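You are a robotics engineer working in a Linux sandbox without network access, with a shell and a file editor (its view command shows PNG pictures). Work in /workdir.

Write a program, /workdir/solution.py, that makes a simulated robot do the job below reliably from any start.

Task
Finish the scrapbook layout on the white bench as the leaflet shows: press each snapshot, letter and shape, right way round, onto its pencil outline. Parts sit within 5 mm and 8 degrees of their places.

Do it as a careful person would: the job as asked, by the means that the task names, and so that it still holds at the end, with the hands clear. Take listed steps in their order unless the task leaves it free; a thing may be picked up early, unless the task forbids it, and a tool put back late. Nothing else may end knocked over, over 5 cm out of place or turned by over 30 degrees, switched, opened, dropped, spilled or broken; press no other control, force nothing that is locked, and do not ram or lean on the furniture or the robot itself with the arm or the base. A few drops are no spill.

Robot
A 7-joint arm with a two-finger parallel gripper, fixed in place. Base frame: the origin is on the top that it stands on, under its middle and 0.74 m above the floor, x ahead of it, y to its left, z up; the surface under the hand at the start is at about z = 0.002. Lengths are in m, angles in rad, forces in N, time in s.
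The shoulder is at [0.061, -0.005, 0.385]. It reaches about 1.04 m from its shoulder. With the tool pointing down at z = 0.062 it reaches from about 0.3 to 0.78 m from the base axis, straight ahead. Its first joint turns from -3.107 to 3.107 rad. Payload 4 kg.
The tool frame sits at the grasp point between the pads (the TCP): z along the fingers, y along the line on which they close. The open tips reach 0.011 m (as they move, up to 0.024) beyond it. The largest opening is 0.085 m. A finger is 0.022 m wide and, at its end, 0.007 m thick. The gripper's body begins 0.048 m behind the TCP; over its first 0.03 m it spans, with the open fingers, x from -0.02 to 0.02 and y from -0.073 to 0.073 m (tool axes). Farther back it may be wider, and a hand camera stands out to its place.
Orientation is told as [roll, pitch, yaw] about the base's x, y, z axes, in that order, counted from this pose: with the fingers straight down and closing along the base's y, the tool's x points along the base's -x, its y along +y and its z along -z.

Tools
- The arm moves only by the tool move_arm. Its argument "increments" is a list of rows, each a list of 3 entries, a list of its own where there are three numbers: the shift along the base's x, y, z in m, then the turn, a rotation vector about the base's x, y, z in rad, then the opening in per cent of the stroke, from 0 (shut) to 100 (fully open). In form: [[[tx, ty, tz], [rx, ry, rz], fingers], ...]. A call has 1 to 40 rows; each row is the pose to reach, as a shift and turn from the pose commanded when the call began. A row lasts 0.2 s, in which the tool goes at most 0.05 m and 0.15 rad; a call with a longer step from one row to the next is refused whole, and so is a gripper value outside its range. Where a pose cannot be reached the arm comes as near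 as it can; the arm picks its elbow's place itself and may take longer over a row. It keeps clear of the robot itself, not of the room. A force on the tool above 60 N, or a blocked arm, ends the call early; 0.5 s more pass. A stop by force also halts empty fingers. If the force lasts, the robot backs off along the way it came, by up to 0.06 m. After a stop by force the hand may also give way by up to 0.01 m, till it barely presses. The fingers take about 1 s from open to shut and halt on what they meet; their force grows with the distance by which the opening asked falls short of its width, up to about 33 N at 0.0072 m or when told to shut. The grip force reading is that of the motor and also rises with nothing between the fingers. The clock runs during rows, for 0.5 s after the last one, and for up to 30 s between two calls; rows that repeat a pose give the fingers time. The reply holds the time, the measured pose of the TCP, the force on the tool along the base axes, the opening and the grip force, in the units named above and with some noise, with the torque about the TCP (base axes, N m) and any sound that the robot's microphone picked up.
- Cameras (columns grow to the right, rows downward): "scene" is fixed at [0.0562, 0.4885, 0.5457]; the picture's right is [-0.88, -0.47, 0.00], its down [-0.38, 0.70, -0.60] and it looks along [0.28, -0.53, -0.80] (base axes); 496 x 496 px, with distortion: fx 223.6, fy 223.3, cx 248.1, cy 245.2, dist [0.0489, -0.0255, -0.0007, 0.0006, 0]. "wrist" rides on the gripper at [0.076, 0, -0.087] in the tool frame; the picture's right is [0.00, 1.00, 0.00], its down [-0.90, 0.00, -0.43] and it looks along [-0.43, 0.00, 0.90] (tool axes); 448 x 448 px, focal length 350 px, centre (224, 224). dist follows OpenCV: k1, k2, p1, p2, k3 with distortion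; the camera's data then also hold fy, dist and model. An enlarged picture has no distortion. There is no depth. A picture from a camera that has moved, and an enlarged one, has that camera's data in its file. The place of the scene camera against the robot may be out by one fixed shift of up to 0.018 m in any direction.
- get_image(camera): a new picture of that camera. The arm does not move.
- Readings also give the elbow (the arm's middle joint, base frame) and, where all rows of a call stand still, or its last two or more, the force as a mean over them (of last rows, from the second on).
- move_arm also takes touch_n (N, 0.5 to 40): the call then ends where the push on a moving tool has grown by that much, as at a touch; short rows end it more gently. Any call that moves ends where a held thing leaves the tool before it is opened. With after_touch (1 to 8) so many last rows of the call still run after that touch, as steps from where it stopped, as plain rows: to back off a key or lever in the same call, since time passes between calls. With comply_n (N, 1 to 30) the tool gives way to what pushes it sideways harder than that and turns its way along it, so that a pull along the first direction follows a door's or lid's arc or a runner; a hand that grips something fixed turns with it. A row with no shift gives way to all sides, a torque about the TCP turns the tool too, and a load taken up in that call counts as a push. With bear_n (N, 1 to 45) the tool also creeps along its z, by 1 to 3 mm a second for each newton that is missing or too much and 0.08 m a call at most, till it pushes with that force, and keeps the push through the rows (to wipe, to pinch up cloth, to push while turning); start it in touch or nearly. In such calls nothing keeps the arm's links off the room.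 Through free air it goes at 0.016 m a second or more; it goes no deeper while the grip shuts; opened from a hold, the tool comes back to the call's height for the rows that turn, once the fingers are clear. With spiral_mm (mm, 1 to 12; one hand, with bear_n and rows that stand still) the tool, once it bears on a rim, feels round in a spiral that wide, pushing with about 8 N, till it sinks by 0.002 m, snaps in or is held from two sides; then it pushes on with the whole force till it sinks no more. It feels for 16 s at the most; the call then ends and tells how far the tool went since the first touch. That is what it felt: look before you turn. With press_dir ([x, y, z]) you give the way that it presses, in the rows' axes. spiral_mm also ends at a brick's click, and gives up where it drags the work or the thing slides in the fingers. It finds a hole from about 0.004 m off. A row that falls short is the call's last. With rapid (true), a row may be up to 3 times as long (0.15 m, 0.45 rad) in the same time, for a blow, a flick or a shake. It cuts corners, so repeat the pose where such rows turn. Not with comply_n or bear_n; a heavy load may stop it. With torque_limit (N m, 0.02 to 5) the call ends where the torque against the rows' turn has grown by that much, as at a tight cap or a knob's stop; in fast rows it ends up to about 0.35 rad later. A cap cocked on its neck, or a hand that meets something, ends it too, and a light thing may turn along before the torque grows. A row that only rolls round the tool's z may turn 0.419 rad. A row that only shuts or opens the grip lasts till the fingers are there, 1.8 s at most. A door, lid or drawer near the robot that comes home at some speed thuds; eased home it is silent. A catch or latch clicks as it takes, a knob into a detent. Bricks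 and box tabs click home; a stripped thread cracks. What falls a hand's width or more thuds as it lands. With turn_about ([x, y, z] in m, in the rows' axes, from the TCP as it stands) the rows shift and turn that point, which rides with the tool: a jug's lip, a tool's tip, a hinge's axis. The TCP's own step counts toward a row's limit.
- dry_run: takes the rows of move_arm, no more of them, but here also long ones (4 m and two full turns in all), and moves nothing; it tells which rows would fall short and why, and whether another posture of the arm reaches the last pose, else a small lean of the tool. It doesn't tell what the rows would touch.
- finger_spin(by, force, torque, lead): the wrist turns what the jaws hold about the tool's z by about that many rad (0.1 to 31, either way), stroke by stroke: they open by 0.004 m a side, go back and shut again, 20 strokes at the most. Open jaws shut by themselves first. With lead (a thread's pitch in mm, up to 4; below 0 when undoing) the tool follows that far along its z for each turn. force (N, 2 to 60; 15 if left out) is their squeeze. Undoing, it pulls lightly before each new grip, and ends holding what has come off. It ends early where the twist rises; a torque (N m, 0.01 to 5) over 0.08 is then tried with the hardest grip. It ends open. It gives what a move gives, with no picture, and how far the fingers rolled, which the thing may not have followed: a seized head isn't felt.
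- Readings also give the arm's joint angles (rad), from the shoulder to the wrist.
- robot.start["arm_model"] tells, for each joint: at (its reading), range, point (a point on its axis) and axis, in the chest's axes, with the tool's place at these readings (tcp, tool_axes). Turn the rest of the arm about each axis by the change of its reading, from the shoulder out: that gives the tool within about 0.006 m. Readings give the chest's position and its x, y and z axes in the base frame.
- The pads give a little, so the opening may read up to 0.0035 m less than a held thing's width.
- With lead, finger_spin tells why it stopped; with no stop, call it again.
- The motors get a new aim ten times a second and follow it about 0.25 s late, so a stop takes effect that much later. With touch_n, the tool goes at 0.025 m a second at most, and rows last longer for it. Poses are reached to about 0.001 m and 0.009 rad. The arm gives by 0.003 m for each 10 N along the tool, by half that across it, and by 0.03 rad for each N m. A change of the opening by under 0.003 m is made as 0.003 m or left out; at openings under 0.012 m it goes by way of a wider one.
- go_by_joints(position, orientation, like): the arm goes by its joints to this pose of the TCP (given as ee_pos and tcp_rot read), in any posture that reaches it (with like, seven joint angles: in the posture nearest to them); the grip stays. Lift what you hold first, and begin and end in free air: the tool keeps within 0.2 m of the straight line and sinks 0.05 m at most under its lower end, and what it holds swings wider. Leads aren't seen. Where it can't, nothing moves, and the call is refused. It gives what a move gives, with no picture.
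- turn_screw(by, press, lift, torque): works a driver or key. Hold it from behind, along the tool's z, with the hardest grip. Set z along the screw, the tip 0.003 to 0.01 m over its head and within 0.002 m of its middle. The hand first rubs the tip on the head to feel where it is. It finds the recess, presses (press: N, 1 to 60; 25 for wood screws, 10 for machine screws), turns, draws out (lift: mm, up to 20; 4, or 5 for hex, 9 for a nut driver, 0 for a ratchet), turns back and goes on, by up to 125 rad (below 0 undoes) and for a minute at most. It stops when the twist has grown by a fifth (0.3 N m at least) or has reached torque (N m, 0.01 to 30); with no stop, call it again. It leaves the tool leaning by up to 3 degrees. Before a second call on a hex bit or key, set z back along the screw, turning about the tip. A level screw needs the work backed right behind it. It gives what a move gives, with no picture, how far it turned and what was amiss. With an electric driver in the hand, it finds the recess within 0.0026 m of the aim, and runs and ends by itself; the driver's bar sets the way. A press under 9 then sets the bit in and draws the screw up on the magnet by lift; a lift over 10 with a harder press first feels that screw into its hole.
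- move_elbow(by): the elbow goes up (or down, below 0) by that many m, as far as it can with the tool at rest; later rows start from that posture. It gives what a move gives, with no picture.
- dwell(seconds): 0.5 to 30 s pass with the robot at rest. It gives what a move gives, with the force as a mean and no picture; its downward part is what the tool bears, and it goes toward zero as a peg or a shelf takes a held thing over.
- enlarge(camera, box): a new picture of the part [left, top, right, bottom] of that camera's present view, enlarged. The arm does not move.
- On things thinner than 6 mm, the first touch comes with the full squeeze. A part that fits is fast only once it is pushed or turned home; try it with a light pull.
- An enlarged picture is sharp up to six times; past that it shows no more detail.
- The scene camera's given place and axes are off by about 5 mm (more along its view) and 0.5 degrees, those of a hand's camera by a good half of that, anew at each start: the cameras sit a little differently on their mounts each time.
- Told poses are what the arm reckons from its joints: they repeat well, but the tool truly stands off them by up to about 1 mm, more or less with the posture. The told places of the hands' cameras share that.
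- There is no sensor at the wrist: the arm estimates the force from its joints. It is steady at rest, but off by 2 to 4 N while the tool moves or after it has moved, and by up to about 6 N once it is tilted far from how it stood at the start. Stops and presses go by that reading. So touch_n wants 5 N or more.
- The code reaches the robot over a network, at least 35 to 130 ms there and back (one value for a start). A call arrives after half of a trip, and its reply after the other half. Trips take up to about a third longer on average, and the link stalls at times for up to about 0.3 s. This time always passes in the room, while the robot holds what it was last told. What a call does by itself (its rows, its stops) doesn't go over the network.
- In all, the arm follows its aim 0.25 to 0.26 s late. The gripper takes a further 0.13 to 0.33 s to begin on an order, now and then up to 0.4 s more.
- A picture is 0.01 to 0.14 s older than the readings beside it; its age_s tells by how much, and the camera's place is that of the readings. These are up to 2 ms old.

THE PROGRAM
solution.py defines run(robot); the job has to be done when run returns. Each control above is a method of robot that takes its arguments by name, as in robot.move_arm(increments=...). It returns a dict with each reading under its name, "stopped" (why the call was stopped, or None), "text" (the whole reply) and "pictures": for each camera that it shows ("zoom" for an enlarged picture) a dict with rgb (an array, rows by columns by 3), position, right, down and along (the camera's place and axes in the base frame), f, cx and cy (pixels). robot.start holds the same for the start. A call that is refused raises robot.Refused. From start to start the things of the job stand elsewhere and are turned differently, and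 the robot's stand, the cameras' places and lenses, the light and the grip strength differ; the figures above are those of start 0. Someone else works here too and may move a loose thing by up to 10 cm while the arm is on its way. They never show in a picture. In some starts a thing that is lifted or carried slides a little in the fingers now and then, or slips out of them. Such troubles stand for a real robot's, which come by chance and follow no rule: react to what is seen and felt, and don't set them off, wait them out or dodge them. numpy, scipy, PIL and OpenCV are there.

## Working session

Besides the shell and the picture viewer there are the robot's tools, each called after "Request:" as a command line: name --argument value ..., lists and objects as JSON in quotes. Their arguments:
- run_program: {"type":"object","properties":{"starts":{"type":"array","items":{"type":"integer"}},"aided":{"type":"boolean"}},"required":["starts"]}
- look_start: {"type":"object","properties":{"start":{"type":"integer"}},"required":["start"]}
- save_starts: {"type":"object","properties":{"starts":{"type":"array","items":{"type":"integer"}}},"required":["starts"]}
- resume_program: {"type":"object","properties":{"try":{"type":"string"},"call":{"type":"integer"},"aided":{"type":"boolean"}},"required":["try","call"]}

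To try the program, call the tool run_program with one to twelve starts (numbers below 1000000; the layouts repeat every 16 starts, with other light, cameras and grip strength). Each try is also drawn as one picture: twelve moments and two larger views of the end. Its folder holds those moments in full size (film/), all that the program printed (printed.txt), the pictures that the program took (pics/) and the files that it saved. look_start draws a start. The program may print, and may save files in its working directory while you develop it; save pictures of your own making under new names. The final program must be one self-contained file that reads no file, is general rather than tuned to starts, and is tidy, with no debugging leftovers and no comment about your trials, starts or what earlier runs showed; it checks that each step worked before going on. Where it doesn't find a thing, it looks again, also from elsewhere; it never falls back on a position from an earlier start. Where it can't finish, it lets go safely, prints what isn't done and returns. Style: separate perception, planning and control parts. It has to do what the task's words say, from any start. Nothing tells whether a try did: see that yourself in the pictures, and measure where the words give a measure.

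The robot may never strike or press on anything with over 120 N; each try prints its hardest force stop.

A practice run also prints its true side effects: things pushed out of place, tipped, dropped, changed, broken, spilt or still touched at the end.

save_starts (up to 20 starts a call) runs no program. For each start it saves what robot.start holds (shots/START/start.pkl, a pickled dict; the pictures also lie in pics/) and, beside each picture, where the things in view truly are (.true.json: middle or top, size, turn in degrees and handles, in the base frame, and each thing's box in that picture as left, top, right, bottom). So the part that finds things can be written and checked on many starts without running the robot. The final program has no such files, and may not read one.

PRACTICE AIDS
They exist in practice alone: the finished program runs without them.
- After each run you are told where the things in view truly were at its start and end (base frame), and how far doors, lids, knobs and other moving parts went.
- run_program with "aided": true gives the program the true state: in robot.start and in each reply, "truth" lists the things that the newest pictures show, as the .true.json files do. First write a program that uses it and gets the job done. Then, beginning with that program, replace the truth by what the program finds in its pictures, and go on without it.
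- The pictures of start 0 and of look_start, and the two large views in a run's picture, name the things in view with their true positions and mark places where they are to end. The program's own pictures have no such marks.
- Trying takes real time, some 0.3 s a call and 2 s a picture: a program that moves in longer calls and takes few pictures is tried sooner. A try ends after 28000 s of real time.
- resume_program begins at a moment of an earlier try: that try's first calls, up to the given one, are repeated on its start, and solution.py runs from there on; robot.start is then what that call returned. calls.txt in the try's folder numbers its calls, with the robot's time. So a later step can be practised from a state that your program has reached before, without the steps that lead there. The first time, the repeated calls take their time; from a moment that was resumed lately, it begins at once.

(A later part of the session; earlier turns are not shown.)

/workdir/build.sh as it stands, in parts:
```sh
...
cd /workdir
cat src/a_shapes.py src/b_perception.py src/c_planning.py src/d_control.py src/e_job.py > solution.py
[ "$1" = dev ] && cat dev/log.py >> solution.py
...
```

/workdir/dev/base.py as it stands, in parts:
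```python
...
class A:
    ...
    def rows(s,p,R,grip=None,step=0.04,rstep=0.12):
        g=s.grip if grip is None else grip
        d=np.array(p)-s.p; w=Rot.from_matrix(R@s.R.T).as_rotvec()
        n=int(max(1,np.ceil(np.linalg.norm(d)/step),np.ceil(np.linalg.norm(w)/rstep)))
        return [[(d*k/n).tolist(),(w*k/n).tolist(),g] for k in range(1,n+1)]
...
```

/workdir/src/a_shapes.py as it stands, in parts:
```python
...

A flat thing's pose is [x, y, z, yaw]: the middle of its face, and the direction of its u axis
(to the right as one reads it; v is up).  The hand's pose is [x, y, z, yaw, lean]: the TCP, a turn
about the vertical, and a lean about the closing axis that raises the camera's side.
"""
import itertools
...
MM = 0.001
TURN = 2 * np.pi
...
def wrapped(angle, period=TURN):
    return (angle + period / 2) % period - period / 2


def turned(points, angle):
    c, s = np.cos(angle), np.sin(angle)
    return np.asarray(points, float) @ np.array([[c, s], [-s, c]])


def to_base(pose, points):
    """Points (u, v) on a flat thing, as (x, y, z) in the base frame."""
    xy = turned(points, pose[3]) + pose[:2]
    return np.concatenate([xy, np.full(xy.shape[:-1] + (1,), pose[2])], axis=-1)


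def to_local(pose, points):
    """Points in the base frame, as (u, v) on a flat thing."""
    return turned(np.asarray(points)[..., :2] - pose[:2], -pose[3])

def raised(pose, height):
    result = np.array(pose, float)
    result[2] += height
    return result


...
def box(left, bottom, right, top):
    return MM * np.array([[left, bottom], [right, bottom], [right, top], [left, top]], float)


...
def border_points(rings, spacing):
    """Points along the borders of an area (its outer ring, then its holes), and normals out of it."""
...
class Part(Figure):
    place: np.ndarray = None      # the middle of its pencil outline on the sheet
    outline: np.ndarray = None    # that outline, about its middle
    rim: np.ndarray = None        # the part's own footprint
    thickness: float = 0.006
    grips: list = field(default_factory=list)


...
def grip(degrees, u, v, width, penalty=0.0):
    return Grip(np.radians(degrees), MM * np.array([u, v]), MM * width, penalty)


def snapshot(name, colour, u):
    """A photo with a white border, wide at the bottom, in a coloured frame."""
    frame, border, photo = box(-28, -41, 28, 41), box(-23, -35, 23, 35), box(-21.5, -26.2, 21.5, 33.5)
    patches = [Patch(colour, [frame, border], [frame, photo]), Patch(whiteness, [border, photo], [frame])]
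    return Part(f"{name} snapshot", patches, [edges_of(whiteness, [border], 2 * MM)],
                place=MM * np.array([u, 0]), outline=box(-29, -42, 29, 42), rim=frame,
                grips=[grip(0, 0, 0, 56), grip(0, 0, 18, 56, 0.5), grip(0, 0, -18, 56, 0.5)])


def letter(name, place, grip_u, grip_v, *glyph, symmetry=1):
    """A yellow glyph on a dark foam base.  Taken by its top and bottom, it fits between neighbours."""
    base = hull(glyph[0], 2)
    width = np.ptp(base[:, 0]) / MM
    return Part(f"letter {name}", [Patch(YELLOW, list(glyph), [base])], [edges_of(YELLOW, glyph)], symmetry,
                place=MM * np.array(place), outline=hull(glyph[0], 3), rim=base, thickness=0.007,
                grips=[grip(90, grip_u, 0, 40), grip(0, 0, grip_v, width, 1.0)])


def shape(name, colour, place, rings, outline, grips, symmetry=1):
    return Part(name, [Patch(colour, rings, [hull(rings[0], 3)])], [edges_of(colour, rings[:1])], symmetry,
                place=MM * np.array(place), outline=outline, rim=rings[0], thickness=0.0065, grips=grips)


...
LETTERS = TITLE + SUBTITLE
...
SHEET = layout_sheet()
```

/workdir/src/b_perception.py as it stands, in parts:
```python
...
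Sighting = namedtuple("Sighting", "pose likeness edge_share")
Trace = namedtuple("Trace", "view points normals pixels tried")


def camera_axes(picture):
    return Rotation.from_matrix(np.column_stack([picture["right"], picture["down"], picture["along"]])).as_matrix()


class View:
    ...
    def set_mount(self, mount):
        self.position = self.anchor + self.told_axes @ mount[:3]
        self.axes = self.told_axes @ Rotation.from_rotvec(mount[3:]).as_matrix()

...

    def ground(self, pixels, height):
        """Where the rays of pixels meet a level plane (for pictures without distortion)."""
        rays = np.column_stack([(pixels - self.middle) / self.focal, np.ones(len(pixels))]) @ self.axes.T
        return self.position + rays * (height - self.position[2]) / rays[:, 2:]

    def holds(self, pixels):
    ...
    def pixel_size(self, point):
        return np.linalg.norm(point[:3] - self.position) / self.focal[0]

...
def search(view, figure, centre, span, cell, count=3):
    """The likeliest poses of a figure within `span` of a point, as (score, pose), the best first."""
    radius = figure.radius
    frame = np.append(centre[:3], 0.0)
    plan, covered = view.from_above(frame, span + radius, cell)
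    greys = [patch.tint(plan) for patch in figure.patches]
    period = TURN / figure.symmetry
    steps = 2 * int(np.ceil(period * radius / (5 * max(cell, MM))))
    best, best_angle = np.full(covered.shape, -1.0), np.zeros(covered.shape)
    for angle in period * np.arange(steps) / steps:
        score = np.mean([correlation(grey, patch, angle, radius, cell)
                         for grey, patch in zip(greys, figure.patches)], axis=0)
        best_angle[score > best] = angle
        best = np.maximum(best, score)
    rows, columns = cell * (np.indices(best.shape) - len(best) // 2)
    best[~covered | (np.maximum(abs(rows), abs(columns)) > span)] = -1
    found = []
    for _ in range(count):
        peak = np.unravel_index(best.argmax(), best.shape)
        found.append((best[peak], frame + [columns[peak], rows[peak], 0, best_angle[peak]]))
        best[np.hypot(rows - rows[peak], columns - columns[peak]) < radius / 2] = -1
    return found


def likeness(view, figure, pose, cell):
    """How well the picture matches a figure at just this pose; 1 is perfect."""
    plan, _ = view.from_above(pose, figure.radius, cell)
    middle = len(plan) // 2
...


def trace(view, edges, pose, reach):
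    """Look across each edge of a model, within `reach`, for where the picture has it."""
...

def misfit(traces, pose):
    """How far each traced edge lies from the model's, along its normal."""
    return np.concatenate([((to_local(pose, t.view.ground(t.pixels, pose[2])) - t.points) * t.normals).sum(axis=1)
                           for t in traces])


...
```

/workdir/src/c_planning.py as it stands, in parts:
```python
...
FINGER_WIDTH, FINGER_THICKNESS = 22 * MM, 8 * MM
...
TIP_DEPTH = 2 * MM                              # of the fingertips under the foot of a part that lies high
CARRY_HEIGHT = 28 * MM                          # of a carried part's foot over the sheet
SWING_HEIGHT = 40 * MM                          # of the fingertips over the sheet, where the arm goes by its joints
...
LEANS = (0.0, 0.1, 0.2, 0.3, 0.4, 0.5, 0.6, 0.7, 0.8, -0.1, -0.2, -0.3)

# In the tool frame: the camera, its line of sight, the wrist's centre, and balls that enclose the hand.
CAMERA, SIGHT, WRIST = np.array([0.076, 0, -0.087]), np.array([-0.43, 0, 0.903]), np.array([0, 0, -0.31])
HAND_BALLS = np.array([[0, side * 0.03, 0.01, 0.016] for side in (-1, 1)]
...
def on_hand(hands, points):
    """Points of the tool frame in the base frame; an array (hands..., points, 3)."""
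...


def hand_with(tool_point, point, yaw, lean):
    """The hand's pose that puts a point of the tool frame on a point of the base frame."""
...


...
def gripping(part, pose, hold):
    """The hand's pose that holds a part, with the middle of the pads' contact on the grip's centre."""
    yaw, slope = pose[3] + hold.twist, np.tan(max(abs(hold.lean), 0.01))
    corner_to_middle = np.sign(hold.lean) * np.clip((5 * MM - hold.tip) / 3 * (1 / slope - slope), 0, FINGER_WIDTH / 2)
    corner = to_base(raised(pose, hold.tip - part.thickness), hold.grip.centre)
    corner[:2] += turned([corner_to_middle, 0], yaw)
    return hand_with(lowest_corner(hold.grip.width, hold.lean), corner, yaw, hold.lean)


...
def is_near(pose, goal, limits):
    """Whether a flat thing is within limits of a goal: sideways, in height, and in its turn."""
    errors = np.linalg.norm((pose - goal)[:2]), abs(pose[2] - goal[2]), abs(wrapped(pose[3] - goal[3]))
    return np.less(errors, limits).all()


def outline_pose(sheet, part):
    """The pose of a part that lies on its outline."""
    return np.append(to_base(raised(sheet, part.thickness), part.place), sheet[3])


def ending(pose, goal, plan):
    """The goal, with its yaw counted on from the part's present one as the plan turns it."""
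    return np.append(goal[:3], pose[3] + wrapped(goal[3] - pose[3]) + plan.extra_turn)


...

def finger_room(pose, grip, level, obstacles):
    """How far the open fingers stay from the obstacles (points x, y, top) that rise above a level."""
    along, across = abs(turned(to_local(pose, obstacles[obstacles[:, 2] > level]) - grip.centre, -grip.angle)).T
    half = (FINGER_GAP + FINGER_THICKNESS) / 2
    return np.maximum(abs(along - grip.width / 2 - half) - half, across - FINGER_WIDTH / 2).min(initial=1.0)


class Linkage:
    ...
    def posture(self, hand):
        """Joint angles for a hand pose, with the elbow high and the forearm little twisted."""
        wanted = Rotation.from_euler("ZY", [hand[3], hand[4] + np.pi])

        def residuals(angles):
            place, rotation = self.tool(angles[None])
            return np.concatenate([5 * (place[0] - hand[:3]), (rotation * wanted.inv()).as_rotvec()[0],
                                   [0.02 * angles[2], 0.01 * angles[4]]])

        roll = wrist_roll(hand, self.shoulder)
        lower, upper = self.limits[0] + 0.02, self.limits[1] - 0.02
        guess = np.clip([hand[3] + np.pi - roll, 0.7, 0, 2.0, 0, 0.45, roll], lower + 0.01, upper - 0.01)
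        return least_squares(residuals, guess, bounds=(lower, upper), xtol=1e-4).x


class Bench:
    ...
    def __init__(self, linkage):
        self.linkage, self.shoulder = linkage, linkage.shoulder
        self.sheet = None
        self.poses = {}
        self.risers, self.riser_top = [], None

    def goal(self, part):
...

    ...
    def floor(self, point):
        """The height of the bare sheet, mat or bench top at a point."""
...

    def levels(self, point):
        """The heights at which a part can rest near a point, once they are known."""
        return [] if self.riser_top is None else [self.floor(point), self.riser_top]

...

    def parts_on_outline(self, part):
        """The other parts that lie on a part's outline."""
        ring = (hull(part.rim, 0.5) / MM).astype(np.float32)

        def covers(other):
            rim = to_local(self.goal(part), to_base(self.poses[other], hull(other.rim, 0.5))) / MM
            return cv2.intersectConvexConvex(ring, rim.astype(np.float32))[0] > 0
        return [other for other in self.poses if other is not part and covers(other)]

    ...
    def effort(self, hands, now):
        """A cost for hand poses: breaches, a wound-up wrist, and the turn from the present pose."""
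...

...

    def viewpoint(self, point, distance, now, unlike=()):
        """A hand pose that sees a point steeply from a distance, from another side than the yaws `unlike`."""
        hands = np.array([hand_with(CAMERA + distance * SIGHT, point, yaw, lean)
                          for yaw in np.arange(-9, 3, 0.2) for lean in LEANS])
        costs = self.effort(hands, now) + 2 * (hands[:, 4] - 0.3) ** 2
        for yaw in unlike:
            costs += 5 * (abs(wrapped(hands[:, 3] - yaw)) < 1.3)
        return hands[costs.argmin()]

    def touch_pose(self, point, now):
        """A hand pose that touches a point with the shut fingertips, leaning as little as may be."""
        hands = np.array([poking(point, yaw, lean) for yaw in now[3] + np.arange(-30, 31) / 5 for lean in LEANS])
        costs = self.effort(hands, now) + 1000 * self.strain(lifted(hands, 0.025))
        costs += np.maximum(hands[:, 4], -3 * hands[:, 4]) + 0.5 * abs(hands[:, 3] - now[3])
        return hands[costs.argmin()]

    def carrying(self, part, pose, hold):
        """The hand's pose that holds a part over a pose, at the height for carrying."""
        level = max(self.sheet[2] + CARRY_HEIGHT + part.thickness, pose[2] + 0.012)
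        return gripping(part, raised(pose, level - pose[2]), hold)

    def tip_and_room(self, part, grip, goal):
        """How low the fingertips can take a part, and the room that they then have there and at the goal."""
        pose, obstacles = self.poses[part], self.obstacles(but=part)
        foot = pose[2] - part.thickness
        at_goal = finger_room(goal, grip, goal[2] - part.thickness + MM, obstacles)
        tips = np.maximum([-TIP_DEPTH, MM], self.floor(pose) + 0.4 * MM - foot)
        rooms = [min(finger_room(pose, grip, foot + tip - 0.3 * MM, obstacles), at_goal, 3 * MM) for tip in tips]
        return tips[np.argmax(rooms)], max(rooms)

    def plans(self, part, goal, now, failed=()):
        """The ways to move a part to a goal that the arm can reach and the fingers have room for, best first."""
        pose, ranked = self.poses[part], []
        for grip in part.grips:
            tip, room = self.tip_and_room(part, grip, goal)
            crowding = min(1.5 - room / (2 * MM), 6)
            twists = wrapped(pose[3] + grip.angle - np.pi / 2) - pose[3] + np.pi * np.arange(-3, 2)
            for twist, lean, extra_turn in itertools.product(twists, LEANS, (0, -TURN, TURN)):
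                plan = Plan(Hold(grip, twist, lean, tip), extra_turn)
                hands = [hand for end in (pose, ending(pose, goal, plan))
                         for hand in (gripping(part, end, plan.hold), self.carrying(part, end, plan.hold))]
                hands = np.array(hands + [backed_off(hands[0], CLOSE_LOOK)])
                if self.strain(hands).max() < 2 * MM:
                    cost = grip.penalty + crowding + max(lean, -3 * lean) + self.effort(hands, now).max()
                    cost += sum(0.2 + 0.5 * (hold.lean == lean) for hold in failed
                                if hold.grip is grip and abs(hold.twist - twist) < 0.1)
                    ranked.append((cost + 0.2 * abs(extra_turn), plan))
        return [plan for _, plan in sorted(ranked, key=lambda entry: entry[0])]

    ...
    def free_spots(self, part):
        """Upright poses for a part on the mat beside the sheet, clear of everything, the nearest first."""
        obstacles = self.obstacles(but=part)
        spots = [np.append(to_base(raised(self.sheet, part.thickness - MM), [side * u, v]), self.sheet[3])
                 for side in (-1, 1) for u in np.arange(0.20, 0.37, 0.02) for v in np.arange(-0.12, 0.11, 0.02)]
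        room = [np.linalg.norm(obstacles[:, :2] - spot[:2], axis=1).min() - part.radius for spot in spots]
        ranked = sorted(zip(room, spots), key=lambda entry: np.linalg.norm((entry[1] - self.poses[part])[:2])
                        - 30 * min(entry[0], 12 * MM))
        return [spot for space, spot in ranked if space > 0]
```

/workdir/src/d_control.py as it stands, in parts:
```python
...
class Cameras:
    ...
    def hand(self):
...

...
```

```bash
cd /workdir && mkdir -p old && cp -r src old/src_010 && python3 - <<'EOF'
import re
p='src/a_shapes.py'; s=open(p).read()
s=s.replace('''A flat thing's pose is [x, y, z, yaw]: the middle of its face, and the direction of its u axis
(to the right as one reads it; v is up).  The hand's pose is [x, y, z, yaw, lean]: the TCP, a turn
about the vertical, and a lean about the closing axis that raises the camera's side.
''','''A flat thing's pose is [x, y, z, yaw, tilt_x, tilt_y]: the middle of its face, the direction of its
u axis (to the right as one reads it; v is up), and a tilt about the base's x and y axes.
The hand's pose is [x, y, z, yaw, lean]: the TCP, a turn about the vertical, and a lean about the
closing axis that raises the camera's side.
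''')
s=s.replace('''def to_base(pose, points):
    """Points (u, v) on a flat thing, as (x, y, z) in the base frame."""
    xy = turned(points, pose[3]) + pose[:2]
    return np.concatenate([xy, np.full(xy.shape[:-1] + (1,), pose[2])], axis=-1)


def to_local(pose, points):
    """Points in the base frame, as (u, v) on a flat thing."""
''','''def level_pose(point, yaw):
    return np.array([*point[:3], yaw, 0.0, 0.0])


def axes_of(pose):
    """A flat thing's u axis, v axis and normal, as columns."""
    return cv2.Rodrigues(np.append(pose[4:], 0.0))[0] @ cv2.Rodrigues(np.array([0.0, 0.0, pose[3]]))[0]


def to_base(pose, points):
    """Points (u, v) on a flat thing, as (x, y, z) in the base frame."""
    return np.asarray(points) @ axes_of(pose)[:, :2].T + pose[:3]


def to_local(pose, points):
    """Points in the base frame, as (u, v) on a flat thing seen from above."""
''')
s=s.replace('''    thickness: float = 0.006
    grips: list''','''    thickness: float = 0.007
    squeeze: float = 0.005        # by how much the fingers are told to close beyond its width
    grips: list''')
s=s.replace('''outline=box(-29, -42, 29, 42), rim=frame,
                grips=[grip(0, 0, 0, 56), grip(0, 0, 18, 56, 0.5), grip(0, 0, -18, 56, 0.5)])''','''outline=box(-29, -42, 29, 42), rim=frame, thickness=0.006,
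                squeeze=0.0035, grips=[grip(0, 0, 0, 56), grip(0, 0, 18, 56, 0.5), grip(0, 0, -18, 56, 0.5)])''')
s=s.replace("rim=base, thickness=0.007,","rim=base,")
open(p,'w').write(s)

p='src/b_perception.py'; s=open(p).read()
s=s.replace('''Trace = namedtuple("Trace", "view points normals pixels tried")
''','''Trace = namedtuple("Trace", "view points normals pixels tried")

# The entries of a pose that a fit may change: the thing slides where it rests, lies level at some height, or is loose.
SLIDING, LEVEL, LOOSE = [0, 1, 3], [0, 1, 2, 3], [0, 1, 2, 3, 4, 5]
POSE_UNITS = np.diag([MM, MM, MM, 0.02, 0.02, 0.02])
''')
s=s.replace('''    def ground(self, pixels, height):
        """Where the rays of pixels meet a level plane (for pictures without distortion)."""
        rays = np.column_stack([(pixels - self.middle) / self.focal, np.ones(len(pixels))]) @ self.axes.T
        return self.position + rays * (height - self.position[2]) / rays[:, 2:]
''','''    def on_face(self, pixels, pose):
        """Where the rays of pixels meet a flat thing, as (u, v) on it; for pictures without distortion."""
        axes = axes_of(pose)
        origin = (self.position - pose[:3]) @ axes
        rays = np.column_stack([(pixels - self.middle) / self.focal, np.ones(len(pixels))]) @ self.axes.T @ axes
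        return origin[:2] - origin[2] * rays[:, :2] / rays[:, 2:]
''')
s=s.replace("frame = np.append(centre[:3], 0.0)","frame = level_pose(centre, 0.0)")
s=s.replace("found.append((best[peak], frame + [columns[peak], rows[peak], 0, best_angle[peak]]))","found.append((best[peak], level_pose(frame[:3] + [columns[peak], rows[peak], 0], best_angle[peak])))")
i=s.index('def misfit(')
s=s[:i]+'''def traces_of(view, figure, pose, reach):
    return [trace(view, edges, pose, reach) for edges in figure.edges]


def misfit(traces, pose):
    """How far each traced edge lies from the model's, along its normal."""
    return np.concatenate([((t.view.on_face(t.pixels, pose) - t.points) * t.normals).sum(axis=1) for t in traces])


def edge_share(traces, pose, tolerance):
    return (abs(misfit(traces, pose)) < tolerance).sum() / max(1, sum(t.tried for t in traces))


def solve(traces, guess, free, tolerance):
    """The pose near a guess at which the model's edges lie on the traced ones."""
    def residuals(steps):
        return np.append(misfit(traces, guess + steps @ POSE_UNITS[free]) / tolerance, 0.1 * steps)
    return guess + least_squares(residuals, np.zeros(len(free)), loss="cauchy", ftol=1e-5).x @ POSE_UNITS[free]


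def fit(view, figure, pose, reaches, free):
    """Refine a pose until the figure's edges lie on the picture's; also the share of them that do."""
    for reach in reaches:
        traces = traces_of(view, figure, pose, reach)
        if sum(len(t.points) for t in traces) < 12:
            return pose, 0.0
        pose = solve(traces, pose, free, reach / 5)
    return pose, edge_share(traces, pose, max(0.5 * MM, view.pixel_size(pose)))


def best_sighting(view, part, guess, span, free):
    """The best fit of a part near a guess.  Of poses that look the same, it is the one nearest the guess."""
    _, rough = search(view, part, guess, span, part.radius / 25, count=1)[0]
    sightings = []
    for flip in (0, np.pi) if part.symmetry == 1 else (0,):
        start = np.array([*rough[:3], rough[3] + flip, *guess[4:]])
        pose, share = fit(view, part, start, (3 * MM, 1.5 * MM, 0.8 * MM), free)
        pose[3] = guess[3] + wrapped(pose[3] - guess[3], TURN / part.symmetry)
        sightings.append(Sighting(pose, likeness(view, part, pose, 0.5 * MM), share))
    return max(sightings, key=lambda s: s.likeness + 0.005 * np.cos(s.pose[3] - guess[3]))


def measure_part(view, part, guess, span, free):
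    """The part's exact pose near a guess, or None if it is not there."""
    seen = best_sighting(view, part, guess, span, free)
    if seen.likeness < 0.7 or seen.likeness + seen.edge_share < 1.3 or abs(seen.pose[2] - guess[2]) > 0.04:
        return None
    if part in LETTERS and seen.likeness < 0.92:
        rivals = (best_sighting(view, other, seen.pose, 5 * MM, free) for other in LETTERS if other is not part)
        if any(rival.likeness > seen.likeness for rival in rivals):
            return None
    return seen.pose


def triangulate(part, glimpses):
    """A part's pose with its true height and tilt, from pairs of a view and the pose that it suggests."""
    traces = [t for view, pose in glimpses for t in traces_of(view, part, pose, MM)]
    _, first = glimpses[0]
    return solve(traces, solve(traces, level_pose(first, first[3]), LEVEL, 3 * MM), LOOSE, 0.4 * MM)


def fit_sheet(view, guess, free):
    return fit(view, SHEET, guess, (10 * MM, 4 * MM, 2 * MM), free)


def measure_sheet(view, guess, span):
    """The sheet's pose near a guess, or None if its band and outlines are not to be seen there."""
    _, rough = search(view, SHEET, guess, span, 4 * MM, count=1)[0]
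    fits = [fit_sheet(view, level_pose(rough, rough[3] + flip), LEVEL) for flip in (0, np.pi)]
    pose, share = max(fits, key=lambda result: result[1])
    return pose if share > 0.5 else None


def calibrate(views, seen, height, mount):
    """The pose of the sheet, which lies at a known height, and the hand camera's true mount.

    Also the largest share of its edges that a picture then fails to show in their places.
    The edges of one picture all share the error of the arm, so together they count as a dozen measurements.
    """
    groups = []
    for view in views:
        own, _ = fit_sheet(view, seen, LOOSE)
        traces = traces_of(view, SHEET, own, 1.5 * MM)
        sound = abs(misfit(traces, own)) < 0.7 * MM
        groups.append((traces, sound * np.sqrt(12 / max(sound.sum(), 12)) / (0.4 * MM)))
    doubt = np.array([0.02, 0.02, 0.1] + [3 * MM, 3 * MM, 8 * MM] + [0.005] * 3)

    def unpack(steps):
        x, y, yaw, *new_mount = np.append(seen[SLIDING], mount) + steps * doubt
        for view in views:
            view.set_mount(new_mount)
        return level_pose([x, y, height], yaw), np.array(new_mount)

    def residuals(steps):
        sheet, _ = unpack(steps)
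        return np.concatenate([steps] + [misfit(traces, sheet) * weights for traces, weights in groups])

    sheet, mount = unpack(least_squares(residuals, np.zeros(len(doubt))).x)
    return sheet, mount, max(1 - edge_share(traces, sheet, 1.5 * MM) for traces, _ in groups)
'''
open(p,'w').write(s)

p='src/c_planning.py'; s=open(p).read()
s=s.replace('''CARRY_HEIGHT = 28 * MM                          # of a carried part's foot over the sheet''','''CARRY_HEIGHT = 26 * MM                          # of a carried part's foot, and of the fingertips, over the sheet''')
s=s.replace('''# In the tool frame: the camera, its line of sight, the wrist's centre, and balls that enclose the hand.
CAMERA, SIGHT, WRIST = np.array([0.076, 0, -0.087]), np.array([-0.43, 0, 0.903]), np.array([0, 0, -0.31])''','''# In the tool frame: the camera, a line of sight clear of the fingers, the wrist's centre, and balls round the hand.
CAMERA, SIGHT, WRIST = np.array([0.076, 0, -0.087]), np.array([-0.32, 0, 0.947]), np.array([0, 0, -0.31])''')
s=s.replace('''    yaw, slope = pose[3] + hold.twist, np.tan(max(abs(hold.lean), 0.01))
    corner_to_middle = np.sign(hold.lean) * np.clip((5 * MM - hold.tip) / 3 * (1 / slope - slope), 0, FINGER_WIDTH / 2)
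    corner = to_base(raised(pose, hold.tip - part.thickness), hold.grip.centre)
    corner[:2] += turned([corner_to_middle, 0], yaw)
''','''    yaw, lean, height = pose[3] + hold.twist, max(abs(hold.lean), 0.01), 3 * MM - hold.tip
    behind = height * np.tan(lean)              # how far the pad reaches from its lowest corner, at the part's height
    ahead = min(height / np.tan(lean), FINGER_WIDTH / np.cos(lean) - behind)
    corner = to_base(raised(pose, hold.tip - part.thickness), hold.grip.centre)
    corner[:2] += turned([np.sign(hold.lean) * (ahead - behind) / 2, 0], yaw)
''')
s=s.replace('''    """Whether a flat thing is within limits of a goal: sideways, in height, and in its turn."""
    errors = np.linalg.norm((pose - goal)[:2]), abs(pose[2] - goal[2]), abs(wrapped(pose[3] - goal[3]))
    return np.less(errors, limits).all()
''','''    """Whether a flat thing is within limits of a goal: sideways, in height (0.02 m from its middle), and in turn."""
    error = pose - goal
    height = abs(error[2]) + 0.02 * np.linalg.norm(error[4:])
    return np.less([np.linalg.norm(error[:2]), height, abs(wrapped(error[3]))], limits).all()
''')
s=s.replace("return np.append(to_base(raised(sheet, part.thickness), part.place), sheet[3])","return level_pose(to_base(raised(sheet, part.thickness), part.place), sheet[3])")
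s=s.replace("return np.append(goal[:3], pose[3] + wrapped(goal[3] - pose[3]) + plan.extra_turn)","return level_pose(goal, pose[3] + wrapped(goal[3] - pose[3]) + plan.extra_turn)")
s=s.replace('''def finger_room(''','''def slope_under(pose, grip):
    """The difference in height between the two places where the fingers meet a part."""
    return grip.width * abs(axes_of(pose)[2, :2] @ turned([1, 0], grip.angle))


def finger_room(''')
s=s.replace('''                                   [0.02 * angles[2], 0.01 * angles[4]]])''','''                                   0.02 * angles[[2, 4]]])''')
s=s.replace("bounds=(lower, upper), xtol=1e-4).x","bounds=(lower, upper), ftol=1e-4).x")
s=s.replace("        self.risers, self.riser_top = [], None\n","        self.risers = []\n")
i=s.index('    def levels(self'); j=s.index('    def parts_on_outline')
s=s[:i]+'''    def on_floor(self, part, pose):
        """The pose that a part would have here if it lay flat on the sheet, the mat or the bench."""
        return level_pose([*pose[:2], self.floor(pose) + part.thickness], pose[3])

    def lies_flat(self, part, pose):
        return is_near(pose, self.on_floor(part, pose), (MM, 3 * MM, 0.01))

    def note(self, part, pose):
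        """Record a part's pose, unless no part can lie like that; whether it was recorded."""
        flat = self.on_floor(part, pose)
        if not -4 * MM < pose[2] - flat[2] < 25 * MM:
            return False
        self.poses[part] = flat if self.lies_flat(part, pose) else pose
        return True

    def note_risers(self):
        """Parts that lie high at first rest on small blocks, which stay behind."""
        for part, pose in self.poses.items():
            if not self.lies_flat(part, pose):
                right, top = 0.55 * part.rim.max(axis=0) / MM
                block = border_points([box(-right, -top, right, top)], 3 * MM)[0]
                self.risers.append(to_base(raised(pose, -part.thickness), block))

    def obstacles(self, but):
        """Points (x, y, top) on everything on the bench but one part."""
        bracket = border_points([box(153, 125, 159, 159)], 3 * MM)[0]
        brackets = np.vstack([leg * [u, v] for leg in (bracket, bracket[:, ::-1]) for u in (-1, 1) for v in (-1, 1)])
        parts = [to_base(pose, border_points([part.rim, 0.6 * part.rim, 0.2 * part.rim], 3 * MM)[0])
                 for part, pose in self.poses.items() if part is not but]
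        return np.vstack([to_base(raised(self.sheet, 5 * MM), brackets), *self.risers, *parts])

'''+s[j:]
i=s.index('    def viewpoint(self'); j=s.index('    def touch_pose')
s=s[:i]+'''    def viewpoint(self, point, distance, now, other_yaw=None, other_camera=None):
        """A hand pose that sees a point steeply from a distance; if asked, unlike in its yaw or its camera's place."""
        hands = np.array([hand_with(CAMERA + distance * SIGHT, point, yaw, lean)
                          for yaw in np.arange(-9, 3, 0.2) for lean in LEANS])
        costs = self.effort(hands, now) + 2 * (hands[:, 4] - 0.3) ** 2
        if other_yaw is not None:
            costs += 5 * np.maximum(2.2 - abs(wrapped(hands[:, 3] - other_yaw)), 0)
        if other_camera is not None:
            baselines = np.linalg.norm((on_hand(hands, CAMERA)[:, 0] - other_camera)[:, :2], axis=1)
            costs += 50 * np.maximum(0.17 - baselines, 0)
        return hands[costs.argmin()]

'''+s[j:]
s=s.replace("level = max(self.sheet[2] + CARRY_HEIGHT + part.thickness, pose[2] + 0.012)","level = max(self.sheet[2] + CARRY_HEIGHT + part.thickness - min(hold.tip, 0), pose[2] + 0.012)")
s=s.replace('''        foot = pose[2] - part.thickness
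        at_goal = finger_room(goal, grip, goal[2] - part.thickness + MM, obstacles)
        tips = np.maximum([-TIP_DEPTH, MM], self.floor(pose) + 0.4 * MM - foot)
''','''        foot = to_base(pose, grip.centre)[2] - part.thickness
        at_goal = finger_room(goal, grip, goal[2] - part.thickness + MM, obstacles)
        tips = np.linspace(-TIP_DEPTH - slope_under(pose, grip) / 2, MM, 5)
        tips = np.maximum(tips, self.floor(pose) + 0.4 * MM - foot)
''')
s=s.replace('''            crowding = min(1.5 - room / (2 * MM), 6)
''','''            drawback = grip.penalty + min(1.5 - room / (2 * MM), 6) + slope_under(pose, grip) / (8 * MM)
''')
s=s.replace("cost = grip.penalty + crowding + max(lean, -3 * lean)","cost = drawback + max(lean, -3 * lean)")
s=s.replace("spots = [np.append(to_base(raised(self.sheet, part.thickness - MM), [side * u, v]), self.sheet[3])","spots = [level_pose(to_base(raised(self.sheet, part.thickness - MM), [side * u, v]), self.sheet[3])")
open(p,'w').write(s)
EOF
grep -n "np.append" src/c_planning.py src/e_job.py; cat dev/t4.py dev/t6.py dev/show.py
```

```text
src/c_planning.py:43:    return np.append(point[:3] - on_hand(np.array([0, 0, 0, yaw, lean]), tool_point)[0], [yaw, lean])
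src/c_planning.py:47:    return np.append(on_hand(hand, [0, 0, -distance])[0], hand[3:])
src/c_planning.py:256:        stops = [self.linkage.posture(hand) for hand in (lifted(start, 0.07), np.append(hub, [start[3], 0]),
src/c_planning.py:257:                                                         np.append(hub, [end[3], 0]), lifted(end, 0.07))]
src/e_job.py:138:            point = np.append(turned([0.34, 0], bearing), 0.0)
src/e_job.py:181:        level = np.append(point[:2], self.bench.sheet[2] + 0.01)
src/e_job.py:185:                pose = measure_part(close, part, np.append(rough[:3], yaw), 8 * MM, self.bench.levels(rough))
import time,pickle
exec(open('solution.py').read().split('# ---- development')[0])
np.set_printoptions(precision=3,suppress=True,linewidth=200)
Q=dict(C=(-291,8),R=(-357,86),O=(-225,-70),P=(-357,8),F=(-357,-70),U=(-291,86),N=(-225,8),heart=(-291,-73),flower=(-225,86),teal=(282,80),pink=(235,-40),green=(330,-40))
key=lambda p:p.name.replace('letter ','').replace(' snapshot','')
for k,S in ((0,[0.31,0.12,0.004,-np.pi/2]),(1,[0.31,0.17,0.004,-np.pi/2]),(9,[0.31,0.02,0.004,-np.pi/2]),(3,[0.375,-0.064,0.004,-2.356])):
    st=pickle.load(open(f'shots/{k}/start.pkl','rb')); L=Linkage(st)
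    b=Bench(L); b.sheet=S=np.array(S)
    for p in PARTS: b.poses[p]=np.append(to_base(raised(S,0.007+p.thickness),MM*np.array(Q[key(p)])),S[3])
    b.note_risers(); now=np.array(st['ee_pos']+[0,0]); q=np.array(st['joint angles']); print('SHEET',S)
    def go(v):
        global now,q
        t=time.time(); w=b.swings(q,now,v); legs=list(zip([q]+w,w)); now=v; q=w[-1]
        return f'legs {len(w)} strain {max(b.swing_strain(*l) for l in legs)*1e3:.1f} rad {sum(abs(l[1]-l[0]).max() for l in legs):.1f} q {q.round(2)} ikerr {np.linalg.norm(L.tool(q[None])[0][0]-v[:3])*1e3:.1f} cpu {time.time()-t:.1f}'
    sides=[]
    for d in (0.34,0.24,0.2):
        v=b.viewpoint(S,d,now,sides); sides.append(v[3]); print(' view',v,b.strain(v),go(v))
    for s_ in STATIONS:
        v=b.viewpoint(to_base(S,s_),0.34,now); r=go(v)
        if 'legs 1 strain 0.0' not in r: print(' station',s_,v,b.strain(v),r)
    for p in PARTS:
        t=time.time(); pl=b.plans(p,b.goal(p),now); t=time.time()-t
        if not pl: print(p.name,'NONE'); continue
        h=pl[0].hold; path=b.whole_path(p,b.goal(p),pl[0]); look=backed_off(path[0],CLOSE_LOOK)
        tp=b.touch_pose(b.goal(p),backed_off(path[-1],CLOSE_LOOK))
        print(key(p),'grip',round(np.degrees(h.grip.angle)),'yaw',path[0][3].round(2),path[-1][3].round(2),'lean',h.lean,'tip',round(h.tip*1e3,1),'roll',wrist_roll(path[[0,-1]],b.shoulder).round(1),'strain',(b.strain(path).max()*1e3).round(1),'press',tp[3:],go(look))
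        now=backed_off(tp,CLOSE_LOOK); q=L.posture(now); b.poses[p]=b.goal(p)
import pickle,re,time,numpy as np,sys
exec(open('solution.py').read().split('# ---- development')[0])
np.set_printoptions(precision=2,suppress=True,linewidth=200)
for run,k,true in (('008_start0',0,[0.31,0.12,0.004,-np.pi/2]),('010_start1',1,[0.31,0.17,0.004,-np.pi/2]),('010_start9',9,[0.31,0.02,0.004,-np.pi/2]),('010_start3',3,[0.3751,-0.0636,0.004,-np.pi*0.75])):
    s=pickle.load(open(f'shots/{k}/start.pkl','rb')); true=np.array(true)
    p=s['pictures']['wrist']; lever=camera_axes(p).T@(p['position']-np.array(s['ee_pos']))
    mount=np.append(lever,np.zeros(3)); print(run,'lever',lever*1e3,'f',p['f'],p['cx'],p.get('dist'))
    st=[x for x in pickle.load(open(f'runs/{run}/store.pkl','rb')) if 'wrist' in x[2]['pictures']]
    for n,name,r,last in st[:(12 if k==3 else 3)]:
        pic=r['pictures']['wrist']; v=View(pic,last['ee_pos'],mount)
        pose,share=fit(v,SHEET,true,(10*MM,4*MM,2*MM,1.5*MM))
        d=pose-true; dl=v.axes.T@d[:3]
        print('  ',n,'dist %.3f'%np.linalg.norm(v.position-true[:3]),'err',d*[1e3,1e3,1e3,57.3],'in cam',dl*1e3,'share %.2f'%share,'pos diff',(v.position-pic['position'])*1e3,'age',pic.get('age_s'), 'rot',last['tcp_rot'])
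import pickle,sys,numpy as np
from PIL import Image
S={n:(name,r,last) for n,name,r,last in pickle.load(open(sys.argv[1]+'/store.pkl','rb'))}
ims=[]
for n in sys.argv[2:]:
    p=list(S[int(n)][1]['pictures'].values())[0]['rgb']; ims.append(np.array(Image.fromarray(p).resize((448,448))))
while len(ims)%3 and len(ims)>3: ims.append(np.zeros_like(ims[0]))
Image.fromarray(np.vstack([np.hstack(ims[i:i+3]) for i in range(0,len(ims),3)])).save('v/a.png')
```

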